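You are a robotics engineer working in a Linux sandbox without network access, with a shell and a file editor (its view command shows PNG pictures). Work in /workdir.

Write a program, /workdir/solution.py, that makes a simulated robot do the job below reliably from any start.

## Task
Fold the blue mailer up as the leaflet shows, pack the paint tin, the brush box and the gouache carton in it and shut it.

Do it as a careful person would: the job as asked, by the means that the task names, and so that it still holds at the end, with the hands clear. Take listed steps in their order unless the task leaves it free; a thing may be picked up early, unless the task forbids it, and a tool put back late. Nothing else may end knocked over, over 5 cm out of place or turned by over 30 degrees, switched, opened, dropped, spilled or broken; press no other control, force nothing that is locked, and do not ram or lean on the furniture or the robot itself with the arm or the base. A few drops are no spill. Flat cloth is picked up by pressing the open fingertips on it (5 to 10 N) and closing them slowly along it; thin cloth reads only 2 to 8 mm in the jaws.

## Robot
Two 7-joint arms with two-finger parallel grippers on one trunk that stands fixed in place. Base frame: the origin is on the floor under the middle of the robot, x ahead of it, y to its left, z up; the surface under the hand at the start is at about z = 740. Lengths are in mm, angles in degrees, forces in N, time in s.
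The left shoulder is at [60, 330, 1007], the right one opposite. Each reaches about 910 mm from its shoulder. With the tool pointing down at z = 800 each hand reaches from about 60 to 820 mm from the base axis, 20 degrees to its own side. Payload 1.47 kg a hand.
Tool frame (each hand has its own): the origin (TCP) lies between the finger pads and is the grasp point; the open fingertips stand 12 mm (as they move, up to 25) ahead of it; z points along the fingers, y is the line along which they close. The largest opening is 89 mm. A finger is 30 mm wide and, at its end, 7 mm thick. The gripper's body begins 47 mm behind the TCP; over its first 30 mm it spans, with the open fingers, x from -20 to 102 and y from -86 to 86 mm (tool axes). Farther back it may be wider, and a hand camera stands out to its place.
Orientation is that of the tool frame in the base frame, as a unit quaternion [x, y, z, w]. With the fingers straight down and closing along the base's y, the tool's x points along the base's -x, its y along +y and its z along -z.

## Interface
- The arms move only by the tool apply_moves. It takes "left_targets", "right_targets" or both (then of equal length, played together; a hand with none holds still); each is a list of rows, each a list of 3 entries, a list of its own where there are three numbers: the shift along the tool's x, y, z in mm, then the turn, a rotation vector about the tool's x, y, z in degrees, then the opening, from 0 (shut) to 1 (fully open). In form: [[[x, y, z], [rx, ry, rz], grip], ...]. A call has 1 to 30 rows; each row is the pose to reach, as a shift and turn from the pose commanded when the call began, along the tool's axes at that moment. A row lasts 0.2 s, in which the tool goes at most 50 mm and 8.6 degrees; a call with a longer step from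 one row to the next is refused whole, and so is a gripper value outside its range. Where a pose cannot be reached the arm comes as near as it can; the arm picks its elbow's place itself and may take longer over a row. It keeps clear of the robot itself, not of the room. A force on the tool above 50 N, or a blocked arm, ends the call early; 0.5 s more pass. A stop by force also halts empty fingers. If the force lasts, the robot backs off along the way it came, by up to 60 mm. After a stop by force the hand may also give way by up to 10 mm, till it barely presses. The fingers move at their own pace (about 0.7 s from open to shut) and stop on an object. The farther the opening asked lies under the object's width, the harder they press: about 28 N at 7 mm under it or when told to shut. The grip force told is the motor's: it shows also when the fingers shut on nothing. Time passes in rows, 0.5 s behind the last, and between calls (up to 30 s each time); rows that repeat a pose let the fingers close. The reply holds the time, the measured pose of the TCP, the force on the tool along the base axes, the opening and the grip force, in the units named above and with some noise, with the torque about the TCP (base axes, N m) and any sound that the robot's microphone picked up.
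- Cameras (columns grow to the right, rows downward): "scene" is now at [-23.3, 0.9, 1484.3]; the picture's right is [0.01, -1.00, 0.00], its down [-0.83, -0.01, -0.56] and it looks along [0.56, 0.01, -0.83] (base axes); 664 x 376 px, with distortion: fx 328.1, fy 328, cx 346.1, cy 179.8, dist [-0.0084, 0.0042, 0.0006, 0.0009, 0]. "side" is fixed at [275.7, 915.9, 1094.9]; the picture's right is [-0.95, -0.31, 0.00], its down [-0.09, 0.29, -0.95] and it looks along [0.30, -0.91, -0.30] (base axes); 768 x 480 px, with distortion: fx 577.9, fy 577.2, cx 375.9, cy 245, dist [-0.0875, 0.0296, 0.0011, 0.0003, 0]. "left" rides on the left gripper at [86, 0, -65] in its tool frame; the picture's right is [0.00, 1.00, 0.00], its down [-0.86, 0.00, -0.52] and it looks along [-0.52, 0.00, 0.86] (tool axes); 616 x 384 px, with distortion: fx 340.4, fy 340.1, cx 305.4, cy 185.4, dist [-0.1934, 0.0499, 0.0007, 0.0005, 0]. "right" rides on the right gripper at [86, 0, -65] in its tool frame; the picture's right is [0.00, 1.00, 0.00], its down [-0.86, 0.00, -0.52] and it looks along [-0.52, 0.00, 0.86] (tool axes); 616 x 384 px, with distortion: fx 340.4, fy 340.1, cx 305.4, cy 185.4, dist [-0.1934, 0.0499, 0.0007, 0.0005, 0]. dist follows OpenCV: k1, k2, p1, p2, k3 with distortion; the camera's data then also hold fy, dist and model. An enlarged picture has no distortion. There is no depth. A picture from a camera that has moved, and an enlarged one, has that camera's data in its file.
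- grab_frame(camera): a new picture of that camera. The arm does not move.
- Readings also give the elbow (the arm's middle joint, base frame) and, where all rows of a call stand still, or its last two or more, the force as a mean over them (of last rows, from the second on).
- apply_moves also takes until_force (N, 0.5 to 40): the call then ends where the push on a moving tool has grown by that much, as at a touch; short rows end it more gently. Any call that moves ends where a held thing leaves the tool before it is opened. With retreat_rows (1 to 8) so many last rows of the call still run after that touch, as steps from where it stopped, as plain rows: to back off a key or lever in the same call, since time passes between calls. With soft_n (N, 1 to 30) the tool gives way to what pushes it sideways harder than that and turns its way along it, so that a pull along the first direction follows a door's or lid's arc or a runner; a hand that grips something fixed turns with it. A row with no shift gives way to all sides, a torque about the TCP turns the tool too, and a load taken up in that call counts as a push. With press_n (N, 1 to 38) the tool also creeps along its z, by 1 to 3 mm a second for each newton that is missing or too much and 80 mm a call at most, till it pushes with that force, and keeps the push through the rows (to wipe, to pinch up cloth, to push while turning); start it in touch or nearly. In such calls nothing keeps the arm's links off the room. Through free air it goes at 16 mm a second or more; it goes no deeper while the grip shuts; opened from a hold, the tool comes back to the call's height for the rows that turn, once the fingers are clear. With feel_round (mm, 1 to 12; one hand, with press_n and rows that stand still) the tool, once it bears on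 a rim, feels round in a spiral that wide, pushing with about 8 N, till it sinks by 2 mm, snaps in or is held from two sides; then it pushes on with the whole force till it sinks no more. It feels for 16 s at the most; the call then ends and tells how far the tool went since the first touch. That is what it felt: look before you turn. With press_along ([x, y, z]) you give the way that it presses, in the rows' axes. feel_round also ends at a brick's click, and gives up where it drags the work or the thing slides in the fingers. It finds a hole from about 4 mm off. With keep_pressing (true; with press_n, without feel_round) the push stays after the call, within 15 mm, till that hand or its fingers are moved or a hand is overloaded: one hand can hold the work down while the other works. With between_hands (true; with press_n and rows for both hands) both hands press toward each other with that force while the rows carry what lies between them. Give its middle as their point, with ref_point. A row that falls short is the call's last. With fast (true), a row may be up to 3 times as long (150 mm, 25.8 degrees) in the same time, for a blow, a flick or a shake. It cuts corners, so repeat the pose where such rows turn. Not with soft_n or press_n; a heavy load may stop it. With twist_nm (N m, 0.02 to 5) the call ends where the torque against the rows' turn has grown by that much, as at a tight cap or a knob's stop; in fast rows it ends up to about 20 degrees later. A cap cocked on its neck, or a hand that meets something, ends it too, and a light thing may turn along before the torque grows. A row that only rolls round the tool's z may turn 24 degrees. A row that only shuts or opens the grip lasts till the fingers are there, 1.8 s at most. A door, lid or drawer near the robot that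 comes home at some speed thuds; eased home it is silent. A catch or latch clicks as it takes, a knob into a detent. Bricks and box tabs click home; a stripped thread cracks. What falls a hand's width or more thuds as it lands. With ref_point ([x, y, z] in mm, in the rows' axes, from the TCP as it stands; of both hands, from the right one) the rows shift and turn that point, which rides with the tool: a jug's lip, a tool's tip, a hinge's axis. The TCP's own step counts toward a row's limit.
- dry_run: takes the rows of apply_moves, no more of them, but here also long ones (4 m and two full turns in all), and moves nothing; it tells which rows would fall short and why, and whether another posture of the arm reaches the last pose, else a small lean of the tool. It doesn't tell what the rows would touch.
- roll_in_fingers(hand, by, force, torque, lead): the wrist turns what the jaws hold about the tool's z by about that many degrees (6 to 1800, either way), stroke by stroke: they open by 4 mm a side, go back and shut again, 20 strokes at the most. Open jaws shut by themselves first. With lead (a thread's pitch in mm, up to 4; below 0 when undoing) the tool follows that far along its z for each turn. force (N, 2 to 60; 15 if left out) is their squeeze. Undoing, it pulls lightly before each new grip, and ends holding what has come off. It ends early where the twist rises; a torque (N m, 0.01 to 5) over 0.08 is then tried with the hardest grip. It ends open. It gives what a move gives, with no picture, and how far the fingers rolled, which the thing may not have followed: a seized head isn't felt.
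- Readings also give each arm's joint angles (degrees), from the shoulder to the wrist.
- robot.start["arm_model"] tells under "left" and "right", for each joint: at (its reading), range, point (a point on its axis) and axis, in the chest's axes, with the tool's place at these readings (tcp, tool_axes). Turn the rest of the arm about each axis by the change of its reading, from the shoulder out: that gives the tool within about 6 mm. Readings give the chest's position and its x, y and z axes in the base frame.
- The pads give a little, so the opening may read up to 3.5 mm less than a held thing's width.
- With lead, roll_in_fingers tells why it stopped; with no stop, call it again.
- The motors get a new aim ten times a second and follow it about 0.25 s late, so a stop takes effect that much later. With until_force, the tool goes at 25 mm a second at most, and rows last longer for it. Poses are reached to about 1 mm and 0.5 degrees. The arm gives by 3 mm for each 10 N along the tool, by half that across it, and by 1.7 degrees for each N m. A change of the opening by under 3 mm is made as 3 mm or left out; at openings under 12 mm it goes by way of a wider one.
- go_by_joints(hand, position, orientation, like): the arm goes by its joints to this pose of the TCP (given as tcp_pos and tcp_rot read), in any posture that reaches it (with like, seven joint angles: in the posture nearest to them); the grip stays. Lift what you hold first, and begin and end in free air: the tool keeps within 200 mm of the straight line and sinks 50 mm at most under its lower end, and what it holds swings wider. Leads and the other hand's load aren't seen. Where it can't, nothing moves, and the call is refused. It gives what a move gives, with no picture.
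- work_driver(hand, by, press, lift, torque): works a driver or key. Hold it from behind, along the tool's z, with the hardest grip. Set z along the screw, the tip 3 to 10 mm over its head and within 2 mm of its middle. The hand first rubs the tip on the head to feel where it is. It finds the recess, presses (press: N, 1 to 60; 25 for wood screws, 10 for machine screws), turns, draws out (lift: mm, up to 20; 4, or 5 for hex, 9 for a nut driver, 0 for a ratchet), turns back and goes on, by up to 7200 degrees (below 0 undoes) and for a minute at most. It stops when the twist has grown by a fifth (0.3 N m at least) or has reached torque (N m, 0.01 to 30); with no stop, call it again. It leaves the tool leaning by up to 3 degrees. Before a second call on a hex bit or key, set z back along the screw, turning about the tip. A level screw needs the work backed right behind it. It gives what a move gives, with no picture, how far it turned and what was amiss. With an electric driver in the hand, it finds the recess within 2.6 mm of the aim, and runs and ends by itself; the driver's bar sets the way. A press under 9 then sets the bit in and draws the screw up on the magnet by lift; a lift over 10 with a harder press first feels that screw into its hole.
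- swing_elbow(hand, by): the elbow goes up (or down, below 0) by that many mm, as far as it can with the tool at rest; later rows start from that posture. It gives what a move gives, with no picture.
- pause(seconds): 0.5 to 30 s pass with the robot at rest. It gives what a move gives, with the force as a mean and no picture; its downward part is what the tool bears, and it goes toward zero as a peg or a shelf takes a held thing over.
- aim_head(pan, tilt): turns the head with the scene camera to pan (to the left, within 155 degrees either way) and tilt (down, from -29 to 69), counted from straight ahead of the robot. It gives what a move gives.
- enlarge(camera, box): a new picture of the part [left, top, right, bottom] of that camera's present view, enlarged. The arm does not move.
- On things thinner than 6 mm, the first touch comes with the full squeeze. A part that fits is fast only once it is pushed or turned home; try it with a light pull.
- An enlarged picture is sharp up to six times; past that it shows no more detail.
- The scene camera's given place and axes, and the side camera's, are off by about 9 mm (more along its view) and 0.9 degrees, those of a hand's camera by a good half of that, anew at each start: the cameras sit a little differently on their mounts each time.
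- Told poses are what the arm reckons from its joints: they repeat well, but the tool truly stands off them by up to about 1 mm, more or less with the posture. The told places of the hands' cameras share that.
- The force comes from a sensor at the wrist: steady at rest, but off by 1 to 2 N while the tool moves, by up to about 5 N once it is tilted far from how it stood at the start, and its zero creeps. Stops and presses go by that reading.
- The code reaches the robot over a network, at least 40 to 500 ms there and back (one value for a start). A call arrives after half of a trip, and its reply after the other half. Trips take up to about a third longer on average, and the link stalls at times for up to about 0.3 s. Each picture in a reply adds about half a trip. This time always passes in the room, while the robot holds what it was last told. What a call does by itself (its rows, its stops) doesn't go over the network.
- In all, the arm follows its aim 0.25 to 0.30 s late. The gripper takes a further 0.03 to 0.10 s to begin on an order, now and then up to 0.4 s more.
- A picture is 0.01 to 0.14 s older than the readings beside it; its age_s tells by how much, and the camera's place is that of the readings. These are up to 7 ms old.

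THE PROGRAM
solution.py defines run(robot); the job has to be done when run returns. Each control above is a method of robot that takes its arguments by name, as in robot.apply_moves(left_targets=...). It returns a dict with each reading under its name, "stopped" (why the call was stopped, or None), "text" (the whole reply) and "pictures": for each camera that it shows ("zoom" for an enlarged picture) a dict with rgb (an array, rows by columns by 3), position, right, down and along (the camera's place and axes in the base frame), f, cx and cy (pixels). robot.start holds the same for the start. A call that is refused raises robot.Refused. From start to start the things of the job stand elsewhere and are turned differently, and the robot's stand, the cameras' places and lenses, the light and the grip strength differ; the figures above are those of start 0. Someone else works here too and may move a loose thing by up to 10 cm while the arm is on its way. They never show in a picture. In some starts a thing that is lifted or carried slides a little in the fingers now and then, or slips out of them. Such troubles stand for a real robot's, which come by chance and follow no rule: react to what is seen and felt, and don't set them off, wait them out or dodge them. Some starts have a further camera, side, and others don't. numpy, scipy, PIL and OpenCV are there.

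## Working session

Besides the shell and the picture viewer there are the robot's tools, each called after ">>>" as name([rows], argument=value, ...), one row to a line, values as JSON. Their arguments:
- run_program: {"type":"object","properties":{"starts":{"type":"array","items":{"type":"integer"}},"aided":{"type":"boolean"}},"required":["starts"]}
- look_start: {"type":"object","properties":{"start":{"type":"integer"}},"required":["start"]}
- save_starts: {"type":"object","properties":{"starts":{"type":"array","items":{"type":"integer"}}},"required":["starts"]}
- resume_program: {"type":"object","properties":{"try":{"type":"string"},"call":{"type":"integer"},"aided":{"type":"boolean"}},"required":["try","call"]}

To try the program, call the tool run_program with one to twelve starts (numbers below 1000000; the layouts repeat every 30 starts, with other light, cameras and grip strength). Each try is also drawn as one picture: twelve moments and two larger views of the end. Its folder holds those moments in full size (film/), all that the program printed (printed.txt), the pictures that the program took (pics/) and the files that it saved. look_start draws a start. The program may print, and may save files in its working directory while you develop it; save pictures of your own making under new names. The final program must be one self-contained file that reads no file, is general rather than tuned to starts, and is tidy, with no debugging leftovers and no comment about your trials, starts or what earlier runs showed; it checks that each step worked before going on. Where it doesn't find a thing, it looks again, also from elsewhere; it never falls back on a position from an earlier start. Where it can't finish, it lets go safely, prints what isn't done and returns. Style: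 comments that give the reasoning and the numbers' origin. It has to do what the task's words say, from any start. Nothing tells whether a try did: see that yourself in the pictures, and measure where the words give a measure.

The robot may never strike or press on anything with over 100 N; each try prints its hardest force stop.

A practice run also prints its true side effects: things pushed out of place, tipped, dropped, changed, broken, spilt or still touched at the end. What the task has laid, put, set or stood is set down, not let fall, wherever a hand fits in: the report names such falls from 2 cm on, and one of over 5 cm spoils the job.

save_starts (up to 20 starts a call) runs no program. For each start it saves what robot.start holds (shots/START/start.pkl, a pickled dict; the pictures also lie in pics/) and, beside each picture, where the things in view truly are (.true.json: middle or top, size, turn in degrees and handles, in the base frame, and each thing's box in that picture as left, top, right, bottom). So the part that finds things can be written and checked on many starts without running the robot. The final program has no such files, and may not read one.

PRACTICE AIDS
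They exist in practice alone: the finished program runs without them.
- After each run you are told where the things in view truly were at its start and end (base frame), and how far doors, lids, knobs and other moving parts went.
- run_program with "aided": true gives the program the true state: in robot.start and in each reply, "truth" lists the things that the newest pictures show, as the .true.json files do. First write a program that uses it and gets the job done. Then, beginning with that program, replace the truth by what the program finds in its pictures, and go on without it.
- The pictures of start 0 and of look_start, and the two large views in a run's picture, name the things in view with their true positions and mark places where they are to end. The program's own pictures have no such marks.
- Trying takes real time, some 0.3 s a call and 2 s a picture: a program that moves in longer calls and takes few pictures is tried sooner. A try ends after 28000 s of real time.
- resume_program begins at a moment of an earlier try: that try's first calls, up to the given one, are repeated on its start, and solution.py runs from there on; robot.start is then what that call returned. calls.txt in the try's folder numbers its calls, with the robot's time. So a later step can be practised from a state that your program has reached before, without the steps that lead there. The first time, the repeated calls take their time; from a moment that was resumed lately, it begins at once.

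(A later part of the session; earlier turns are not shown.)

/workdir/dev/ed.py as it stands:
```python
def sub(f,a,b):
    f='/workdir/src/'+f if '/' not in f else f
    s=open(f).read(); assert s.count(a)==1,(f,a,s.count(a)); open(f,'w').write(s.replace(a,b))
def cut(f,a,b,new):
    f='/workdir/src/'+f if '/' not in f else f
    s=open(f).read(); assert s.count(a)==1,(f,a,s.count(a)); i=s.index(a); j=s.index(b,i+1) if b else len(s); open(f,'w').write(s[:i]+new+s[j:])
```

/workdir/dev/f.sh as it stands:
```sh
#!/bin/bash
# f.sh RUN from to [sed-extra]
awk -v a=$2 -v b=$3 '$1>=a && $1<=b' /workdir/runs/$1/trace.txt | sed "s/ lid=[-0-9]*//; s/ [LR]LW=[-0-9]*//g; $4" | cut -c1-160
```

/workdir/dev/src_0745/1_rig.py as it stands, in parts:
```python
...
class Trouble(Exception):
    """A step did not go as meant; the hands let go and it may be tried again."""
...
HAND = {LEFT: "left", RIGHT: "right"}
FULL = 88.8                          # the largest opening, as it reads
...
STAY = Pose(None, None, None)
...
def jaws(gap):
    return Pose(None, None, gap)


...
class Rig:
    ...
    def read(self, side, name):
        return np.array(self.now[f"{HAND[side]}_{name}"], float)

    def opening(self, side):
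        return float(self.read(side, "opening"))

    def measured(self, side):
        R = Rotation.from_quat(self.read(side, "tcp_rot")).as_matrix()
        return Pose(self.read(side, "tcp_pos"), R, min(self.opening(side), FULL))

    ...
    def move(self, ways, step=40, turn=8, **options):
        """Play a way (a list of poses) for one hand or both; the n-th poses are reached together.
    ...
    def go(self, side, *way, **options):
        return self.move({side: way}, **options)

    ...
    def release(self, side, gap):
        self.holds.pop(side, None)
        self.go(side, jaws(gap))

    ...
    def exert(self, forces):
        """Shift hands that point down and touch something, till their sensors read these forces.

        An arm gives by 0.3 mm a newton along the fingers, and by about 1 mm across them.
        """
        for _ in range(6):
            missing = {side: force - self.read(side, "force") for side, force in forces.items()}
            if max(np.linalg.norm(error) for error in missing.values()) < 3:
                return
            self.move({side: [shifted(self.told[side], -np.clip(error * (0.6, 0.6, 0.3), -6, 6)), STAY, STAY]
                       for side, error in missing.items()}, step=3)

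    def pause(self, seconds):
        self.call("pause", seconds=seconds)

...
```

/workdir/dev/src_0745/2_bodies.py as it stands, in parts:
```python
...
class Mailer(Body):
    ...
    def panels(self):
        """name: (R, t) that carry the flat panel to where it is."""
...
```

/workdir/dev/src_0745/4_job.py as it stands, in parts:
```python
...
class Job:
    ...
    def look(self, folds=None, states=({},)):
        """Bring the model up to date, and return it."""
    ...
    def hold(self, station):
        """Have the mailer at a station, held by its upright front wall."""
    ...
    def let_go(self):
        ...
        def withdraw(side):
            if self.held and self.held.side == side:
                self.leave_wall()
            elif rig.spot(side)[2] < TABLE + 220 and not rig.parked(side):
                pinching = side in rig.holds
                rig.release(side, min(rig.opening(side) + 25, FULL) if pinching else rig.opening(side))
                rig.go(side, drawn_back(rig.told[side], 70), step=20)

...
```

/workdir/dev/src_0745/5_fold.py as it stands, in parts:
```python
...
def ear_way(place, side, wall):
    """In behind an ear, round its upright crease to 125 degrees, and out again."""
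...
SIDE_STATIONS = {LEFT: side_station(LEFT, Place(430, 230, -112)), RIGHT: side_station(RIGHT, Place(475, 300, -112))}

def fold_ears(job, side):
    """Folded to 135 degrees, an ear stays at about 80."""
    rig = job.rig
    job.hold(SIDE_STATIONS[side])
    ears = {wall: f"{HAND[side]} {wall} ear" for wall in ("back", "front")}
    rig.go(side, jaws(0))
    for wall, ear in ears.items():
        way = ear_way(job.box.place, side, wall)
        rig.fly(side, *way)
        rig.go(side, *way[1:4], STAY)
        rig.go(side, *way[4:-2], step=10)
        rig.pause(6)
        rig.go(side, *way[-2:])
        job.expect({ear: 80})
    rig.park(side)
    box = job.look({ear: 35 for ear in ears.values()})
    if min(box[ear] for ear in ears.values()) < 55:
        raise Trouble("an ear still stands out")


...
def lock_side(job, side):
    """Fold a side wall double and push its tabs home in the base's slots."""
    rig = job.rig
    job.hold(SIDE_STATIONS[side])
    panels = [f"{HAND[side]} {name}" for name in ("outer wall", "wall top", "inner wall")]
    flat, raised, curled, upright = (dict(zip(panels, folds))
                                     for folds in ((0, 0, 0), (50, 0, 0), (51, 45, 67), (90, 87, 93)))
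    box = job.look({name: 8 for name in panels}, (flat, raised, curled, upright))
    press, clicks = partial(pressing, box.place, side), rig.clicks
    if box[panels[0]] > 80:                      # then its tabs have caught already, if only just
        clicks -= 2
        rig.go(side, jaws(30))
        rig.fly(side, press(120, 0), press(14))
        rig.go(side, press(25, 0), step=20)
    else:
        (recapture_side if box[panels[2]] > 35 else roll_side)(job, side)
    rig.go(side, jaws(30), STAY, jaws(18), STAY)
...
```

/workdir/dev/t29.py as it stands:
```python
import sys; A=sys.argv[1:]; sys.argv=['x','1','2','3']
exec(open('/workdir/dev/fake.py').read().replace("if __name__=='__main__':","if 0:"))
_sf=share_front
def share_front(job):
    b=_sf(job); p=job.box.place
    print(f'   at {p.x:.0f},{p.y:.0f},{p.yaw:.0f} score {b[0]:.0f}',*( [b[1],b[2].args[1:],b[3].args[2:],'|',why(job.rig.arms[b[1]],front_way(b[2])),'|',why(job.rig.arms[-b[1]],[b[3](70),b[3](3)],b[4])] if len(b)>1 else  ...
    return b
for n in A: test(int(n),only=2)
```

```bash
cd /workdir; dev/f.sh 081_start1 146 182 's/ R[BFIOW][EWT]=[-0-9]*//g'; echo; dev/f.sh 081_start1 116 132
```

```text
147 apply 327s |l 43,-68,46 F-0,-0,1 g3 | BW=88 FW=89 LBE=80 LFE=80 @110,-5,2 1
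149 apply 328s |l -66,-64,45 F-1,-1,4 g3 | BW=88 FW=90 LBE=80 LFE=80 @1,-1,1 1
150 apply 330s |l -66,-64,45 F0,-0,-0 g60 | BW=88 FW=90 LBE=80 LFE=80 @1,-2,1 1
151 apply 331s |l -64,-66,135 F0,-0,-0 g60 | BW=88 FW=90 LBE=80 LFE=80 @1,-2,1 1
152 go_by 336s | BW=88 FW=90 LBE=80 LFE=80 @1,-2,1 1
154 go_by 338s |r 68,-63,135 F-0,-0,-0 g27 | BW=88 FW=90 LFE=80 @1,-2,1 0
155 apply 340s |r 68,-61,96 F-0,0,-0 g60 | BW=88 FW=90 LFE=80 @1,-2,1 0
157 apply 341s |r 69,-61,45 F0,0,-0 g60 | BW=88 FW=90 LBE=80 LFE=80 @1,-2,1 0
158 apply 342s |r 68,-61,45 F-0,1,0 g3 | BW=88 FW=90 LBE=80 LFE=80 @-0,1,2 0
159 apply 346s |r 76,-62,47 F-0,1,-1 g3 | BW=88 FW=89 LBE=80 LFE=80 @8,-1,3 0 t1
162 apply 349s |r 69,-64,47 F-0,1,-1 g3 | BW=88 FW=89 LBE=80 LFE=80 @2,-3,3 -0 t1
163 go_by 354s |l -280,-15,85 F0,-0,0 g0 |r 69,-64,47 F-0,0,-1 g3 | BW=88 FW=89 @2,-3,3 -0 t1
164 apply 355s |l -275,-15,8 F0,-0,0 g0 |r 73,-64,51 F0,0,1 g3 | BW=88 FW=89 @7,-2,2 -0
165 apply 356s |l -237,-15,7 F0,0,1 g0 |r 73,-64,50 F-0,0,0 g3 | BW=88 FW=90 LFE=80 @7,-2,2 -0
166 apply 357s |l -236,-15,7 F0,-0,0 g0 |r 67,-64,51 F2,-0,3 g3 | BW=88 FW=90 LFE=80 @2,-2,2 -0
167 apply 361s |l -108,-15,125 F-0,-0,-0 g0 |r 69,-64,50 F0,-0,3 g3 | BW=88 FW=90 LBE=80 LFE=80 @3,-1,1 -0
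168 apply 365s |l -96,-14,68 F0,-0,-0 g75 |r 69,-64,50 F1,0,6 g3 | FW=90 LBE=80 LFE=80 @3,-1,2 -0
169 apply 367s |l -99,-15,25 F0,-0,-0 g75 |r 69,-64,50 F0,0,5 g3 | FW=90 LBE=80 LFE=80 @3,-1,1 -0
170 apply 369s |l -99,-15,25 F0,-0,-0 g18 |r 69,-64,50 F1,0,6 g3 | FW=90 LBE=80 LFE=81 @3,-1,2 -0
171 apply 371s |l -99,-35,18 F0,0,-0 g18 |r 69,-64,50 F1,0,6 g3 | FW=90 LBE=80 LFE=80 @3,-1,2 -0
172 apply 373s |l -98,-35,18 F3,0,-0 g3 |r 68,-64,50 F-1,-0,4 g3 | FW=90 LBE=80 LFE=89 @2,-2,2 -0
173 apply 373s |l -99,-35,18 F3,0,-0 g3 |r 68,-64,50 F-1,0,4 g3 | FW=90 LBE=80 LFE=89 @2,-2,2 -0
174 apply 375s |l -99,-15,79 F4,-5,-12 g14 |r 64,-58,56 F-3,5,11 g4 | FW=90 LBE=80 LFE=88 @-10,11,33 -5 t17
175 apply 376s |l -97,-15,116 F8,-5,-18 g21 |r 59,-58,63 F-7,6,17 g4 | FW=90 LBE=80 LFE=88 @-20,11,55 -5 t26
176 apply 377s |l -97,-15,116 F8,-5,-19 g22 |r 59,-58,60 F-8,6,18 g4 | FW=90 LBE=80 LFE=87 @-20,11,53 -5 t27
177 apply 378s |l -98,-12,121 F5,-1,-12 g14 |r 63,-63,53 F-5,1,11 g60 | FW=88 LBE=80 LFE=81 @-4,8,70 -9 t17
178 apply 379s |l -99,-10,126 F0,-0,-1 g3 |r 69,-65,136 F-0,-1,0 g60 | FW=88 LBE=80 LFE=74 @13,-4,100 -16 t4
179 go_by 381s |l -69,7,140 F-0,-1,-1 g3 |r 118,4,182 F0,-3,-1 g60 | FW=89 LBE=80 LFE=19 @99,64,1 12
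180 apply 382s |l -71,7,137 F0,-0,-0 g3 |r 118,10,221 F0,0,-0 g60 | FW=89 LBE=80 LFE=21 @99,64,1 12
181 go_by 388s |r 118,10,222 F0,0,-0 g60 | BW=88 FW=89 @99,64,1 12
182 go_by 391s | LFE=21 @99,64,1 12

117 apply 262s |l -67,-65,48 F0,-0,1 g3 | BW=82 FW=88 LBE=80 LFE=80 RBE=81 RFE=80 @-0,-3,3 -0 t2
118 go_by 266s |l -67,-65,48 F0,0,1 g3 |r 279,-15,85 F-0,1,2 g0 | BW=82 FW=88 LBE=80 LFE=80 RFE=80 @-0,-3,3 -0 t2
119 apply 267s |l -71,-64,51 F1,-0,1 g3 |r 274,-15,7 F-0,1,1 g0 | BW=82 FW=88 LBE=80 LFE=80 LOW=5 @-0,-3,12 -0 t5
120 apply 268s |l -71,-64,51 F1,0,1 g3 |r 236,-16,7 F-0,1,1 g0 | BW=82 FW=88 LBE=80 LFE=80 LOW=5 RBE=81 RFE=80 @-0,-3,12 -0 t5
121 apply 269s |l -68,-65,48 F-1,-1,0 g3 |r 237,-15,7 F1,1,1 g0 | BW=82 FW=88 LBE=80 LFE=80 RBE=81 RFE=80 RIW=4 ROW=7 RWT=4 @-0,-3,3 -0 t1
122 apply 274s |l -68,-64,48 F-0,0,1 g3 |r 109,-15,124 F1,0,2 g0 | FW=88 LBE=80 LFE=80 RBE=88 RFE=89 RIW=6 ROW=85 RWT=6 @-0,-3,3 -0 t2
123 apply 278s |l -67,-64,47 F0,1,-1 g3 |r 96,-15,68 F-0,0,2 g75 | BW=81 FW=88 LBE=80 LFE=80 RBE=90 RFE=89 RIW=20 ROW=88 RWT=73 @-0,-3,3 -0 t1
124 apply 280s |l -67,-64,47 F1,0,-1 g3 |r 98,-15,26 F-0,-0,2 g75 | BW=82 FW=88 LBE=80 LFE=80 RBE=89 RFE=89 RIW=66 ROW=88 RWT=74 @-0,-3,3 -0 t1
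125 apply 282s |l -66,-64,48 F3,0,1 g3 |r 98,-15,24 F-2,-0,-1 g18 | BW=82 FW=88 LBE=80 LFE=80 RBE=90 RFE=90 RIW=100 ROW=89 RWT=71 @2,-2,4 -0 t2
126 apply 284s |l -67,-65,48 F2,-1,0 g3 |r 99,-35,18 F-1,0,2 g18 | BW=82 FW=88 LBE=80 LFE=80 RBE=90 RFE=90 RIW=106 ROW=90 RWT=68 @1,-4,3 -0 t1
127 apply 286s |l -68,-65,48 F-2,-1,0 g3 |r 100,-34,18 F3,1,1 g9 | BW=83 FW=88 LBE=80 LFE=80 RBE=90 RFE=90 RIW=111 ROW=90 RWT=69 @0,-4,3 -0 t2
128 apply 287s |l -68,-65,48 F-3,-1,0 g3 |r 99,-35,18 F3,1,2 g9 | BW=83 FW=88 LBE=80 LFE=80 RBE=90 RFE=90 RIW=112 ROW=90 RWT=68 @-0,-3,3 -0 t1
129 apply 289s |l -68,-65,46 F-3,-0,-3 g3 |r 99,-35,15 F4,0,6 g9 | BW=83 FW=90 LBE=80 LFE=80 RBE=90 RFE=90 RIW=112 ROW=90 RWT=68 @-1,-3,3 -0 t1
130 apply 290s |l -68,-65,47 F-3,-1,-3 g3 |r 98,-35,14 F6,0,10 g9 | BW=83 FW=90 LBE=80 LFE=80 RBE=90 RFE=90 RIW=112 ROW=90 RWT=68 @-1,-3,3 -0 t1
131 apply 291s |l -68,-65,47 F-4,-0,-3 g3 |r 98,-35,13 F7,-1,15 g10 | BW=83 FW=90 LBE=80 LFE=80 RBE=90 RFE=90 RIW=109 ROW=90 RWT=71 @-1,-3,3 -0 t1
132 apply 292s |l -69,-65,47 F-4,-0,-3 g3 |r 98,-35,13 F11,-1,20 g10 | BW=83 FW=90 LBE=80 LFE=80 RBE=90 RFE=90 RIW=105 ROW=90 RWT=74 @-2,-4,3 -0 t1
```

```bash
cd /workdir; export OMP_NUM_THREADS=1; (python3 dev/t29.py 0 11 22 8 > /tmp/a.txt 2>&1 &) ; python3 dev/t29.py 10 12 13 16 | cut -c1-220; sleep 5; cut -c1-220 /tmp/a.txt
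```

```text
   at 532,275,-62 score 19 1 (45, 1) (0, 15, 1) | score 20 jnt7 50 elb 86 swing -10 wall 53 | score 20 jnt7 56 elb 98 swing 0 wall 635 apart 23
10 | t=74 cpu=9 | 
   at 450,284,-117 score 14 1 (45, -1) (-45, 25, -1) | score 19 jnt2 61 elb 59 swing -13 wall 53 | score 16 jnt4 63 elb 116 swing 0 wall 576 apart 9
12 | t=64 cpu=5 | 
   at 522,204,-29 score 19 1 (45, 1) (0, 15, -1) | score 20 jnt4 71 elb 98 swing 9 wall 88 | score 20 jnt4 73 elb 107 swing 1 wall 606 apart 23
13 | t=66 cpu=7 | 
   at 452,117,-150 score 16 -1 (-45, -1) (0, 15, 1) | score 17 jnt4 28 elb 146 swing 7 wall 606 | score 20 jnt2 75 elb 89 swing 1 wall 148 apart 23
16 | t=67 cpu=5 | 
   at 510,226,-120 score 14 -1 (-45, -1) (90, 25, 1) | score 16 jnt4 23 elb 150 swing -3 wall 659 | score 20 jnt2 60 elb 71 swing 1 wall 98 apart 21
0 | t=69 cpu=6 | 
   at 474,235,-126 score 13 -1 (-45, -1) (90, 25, 1) | score 15 jnt4 20 elb 154 swing -7 wall 668 | score 20 jnt2 64 elb 80 swing 0 wall 63 apart 21
11 | t=71 cpu=5 | 
   at 554,261,-114 score 14 -1 (45, -1) (90, 25, 1) | score 15 jnt4 22 elb 150 swing -9 wall 602 | score 20 jnt2 65 elb 80 swing 2 wall 53 apart 21
22 | t=69 cpu=6 | 
   at 535,232,-113 score 15 -1 (-45, -1) (90, 25, 1) | score 16 jnt4 25 elb 147 swing -4 wall 649 | score 19 jnt2 53 elb 58 swing 1 wall 123 apart 21
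8 | t=69 cpu=6 | 
```

```bash
cd /workdir; cat > /tmp/e.py <<'E'
exec(open('dev/ed.py').read())
cut('src/1_rig.py','        An arm gives by 0.3 mm a newton along','    def pause(self','''        An arm gives by 0.3 mm a newton along the fingers, and by about 1 mm across them.  When
        stretched it gives more, and 35 mm off its aim it counts as blocked: so it gets 27 at most.
        """
        for _ in range(6):
            ways = {}
            for side, force in forces.items():
                missing, told = force - self.read(side, "force"), self.told[side]
                at = self.measured(side).p
                lead = told.p - at - np.clip(missing * (0.6, 0.6, 0.3), -6, 6)
                aim = at + lead * min(1, 27 / np.linalg.norm(lead))
                if np.linalg.norm(missing) > 3 and np.linalg.norm(aim - told.p) > 0.7:
                    ways[side] = [told._replace(p=aim), STAY, STAY]
            if not ways:
                return
            self.move(ways, step=3)

''')
sub('src/4_job.py','''                pinching = side in rig.holds
                rig.release(side, min(rig.opening(side) + 25, FULL) if pinching else rig.opening(side))
''','''                empty = rig.opening(side) < 1.2
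                rig.release(side, 0 if empty else min(rig.opening(side) + 25, FULL))
''')
E
cat dev/ed.py; python3 /tmp/e.py; grep -n "def exert" -A24 src/1_rig.py
```

```text
def sub(f,a,b):
    f='/workdir/src/'+f if '/' not in f else f
    s=open(f).read(); assert s.count(a)==1,(f,a,s.count(a)); open(f,'w').write(s.replace(a,b))
def cut(f,a,b,new):
    f='/workdir/src/'+f if '/' not in f else f
    s=open(f).read(); assert s.count(a)==1,(f,a,s.count(a)); i=s.index(a); j=s.index(b,i+1) if b else len(s); open(f,'w').write(s[:i]+new+s[j:])
381:    def exert(self, forces):
382-        """Shift hands that point down and touch something, till their sensors read these forces.
383-
384-        An arm gives by 0.3 mm a newton along the fingers, and by about 1 mm across them.  When
385-        stretched it gives more, and 35 mm off its aim it counts as blocked: so it gets 27 at most.
386-        """
387-        for _ in range(6):
388-            ways = {}
389-            for side, force in forces.items():
390-                missing, told = force - self.read(side, "force"), self.told[side]
391-                at = self.measured(side).p
392-                lead = told.p - at - np.clip(missing * (0.6, 0.6, 0.3), -6, 6)
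393-                aim = at + lead * min(1, 27 / np.linalg.norm(lead))
394-                if np.linalg.norm(missing) > 3 and np.linalg.norm(aim - told.p) > 0.7:
395-                    ways[side] = [told._replace(p=aim), STAY, STAY]
396-            if not ways:
397-                return
398-            self.move(ways, step=3)
399-
400-    def pause(self, seconds):
401-        self.call("pause", seconds=seconds)
402-
403-    def plan(self, side, way, other=None):
404-        return self.arms[side].plan(way, self.balls(-side) if other is None else other)
405-
```

```bash
cd /workdir; cat > /tmp/e.py <<'E'
exec(open('dev/ed.py').read())
sub('src/5_fold.py','''def fold_ears(job, side):
    """Folded to 135 degrees, an ear stays at about 80."""
    rig = job.rig
    job.hold(SIDE_STATIONS[side])
    ears = {wall: f"{HAND[side]} {wall} ear" for wall in ("back", "front")}
    rig.go(side, jaws(0))
    for wall, ear in ears.items():
        way = ear_way(job.box.place, side, wall)
''','''def ears_of(side):
    return {f"{HAND[side]} {wall} ear": wall for wall in ("back", "front")}


def ears_out(box, side):
    return {ear: wall for ear, wall in ears_of(side).items() if box[ear] < 55}


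def fold_ears(job, side):
    """Folded to 135 degrees, an ear stays at about 80."""
    rig = job.rig
    job.hold(SIDE_STATIONS[side])
    rig.go(side, jaws(0))
    for ear, wall in ears_out(job.box, side).items():
        way = ear_way(job.box.place, side, wall)
''')
sub('src/5_fold.py','''    box = job.look({ear: 35 for ear in ears.values()})
    if min(box[ear] for ear in ears.values()) < 55:
        raise Trouble("an ear still stands out")
''','''    if ears_out(job.look(dict.fromkeys(ears_of(side), 35)), side):
        raise Trouble("an ear still stands out")
''')
sub('src/5_fold.py','''    box = job.look({name: 8 for name in panels}, (flat, raised, curled, upright))
''','''    box = job.look({**dict.fromkeys(panels, 8), **dict.fromkeys(ears_of(side), 20)}, (flat, raised, curled, upright))
    if box[panels[0]] < 20 and ears_out(box, side):
        fold_ears(job, side)
''')
E
python3 /tmp/e.py; dev/mk.sh dev "VERB=0; TRIES=3"
```

```text
(no output)
```

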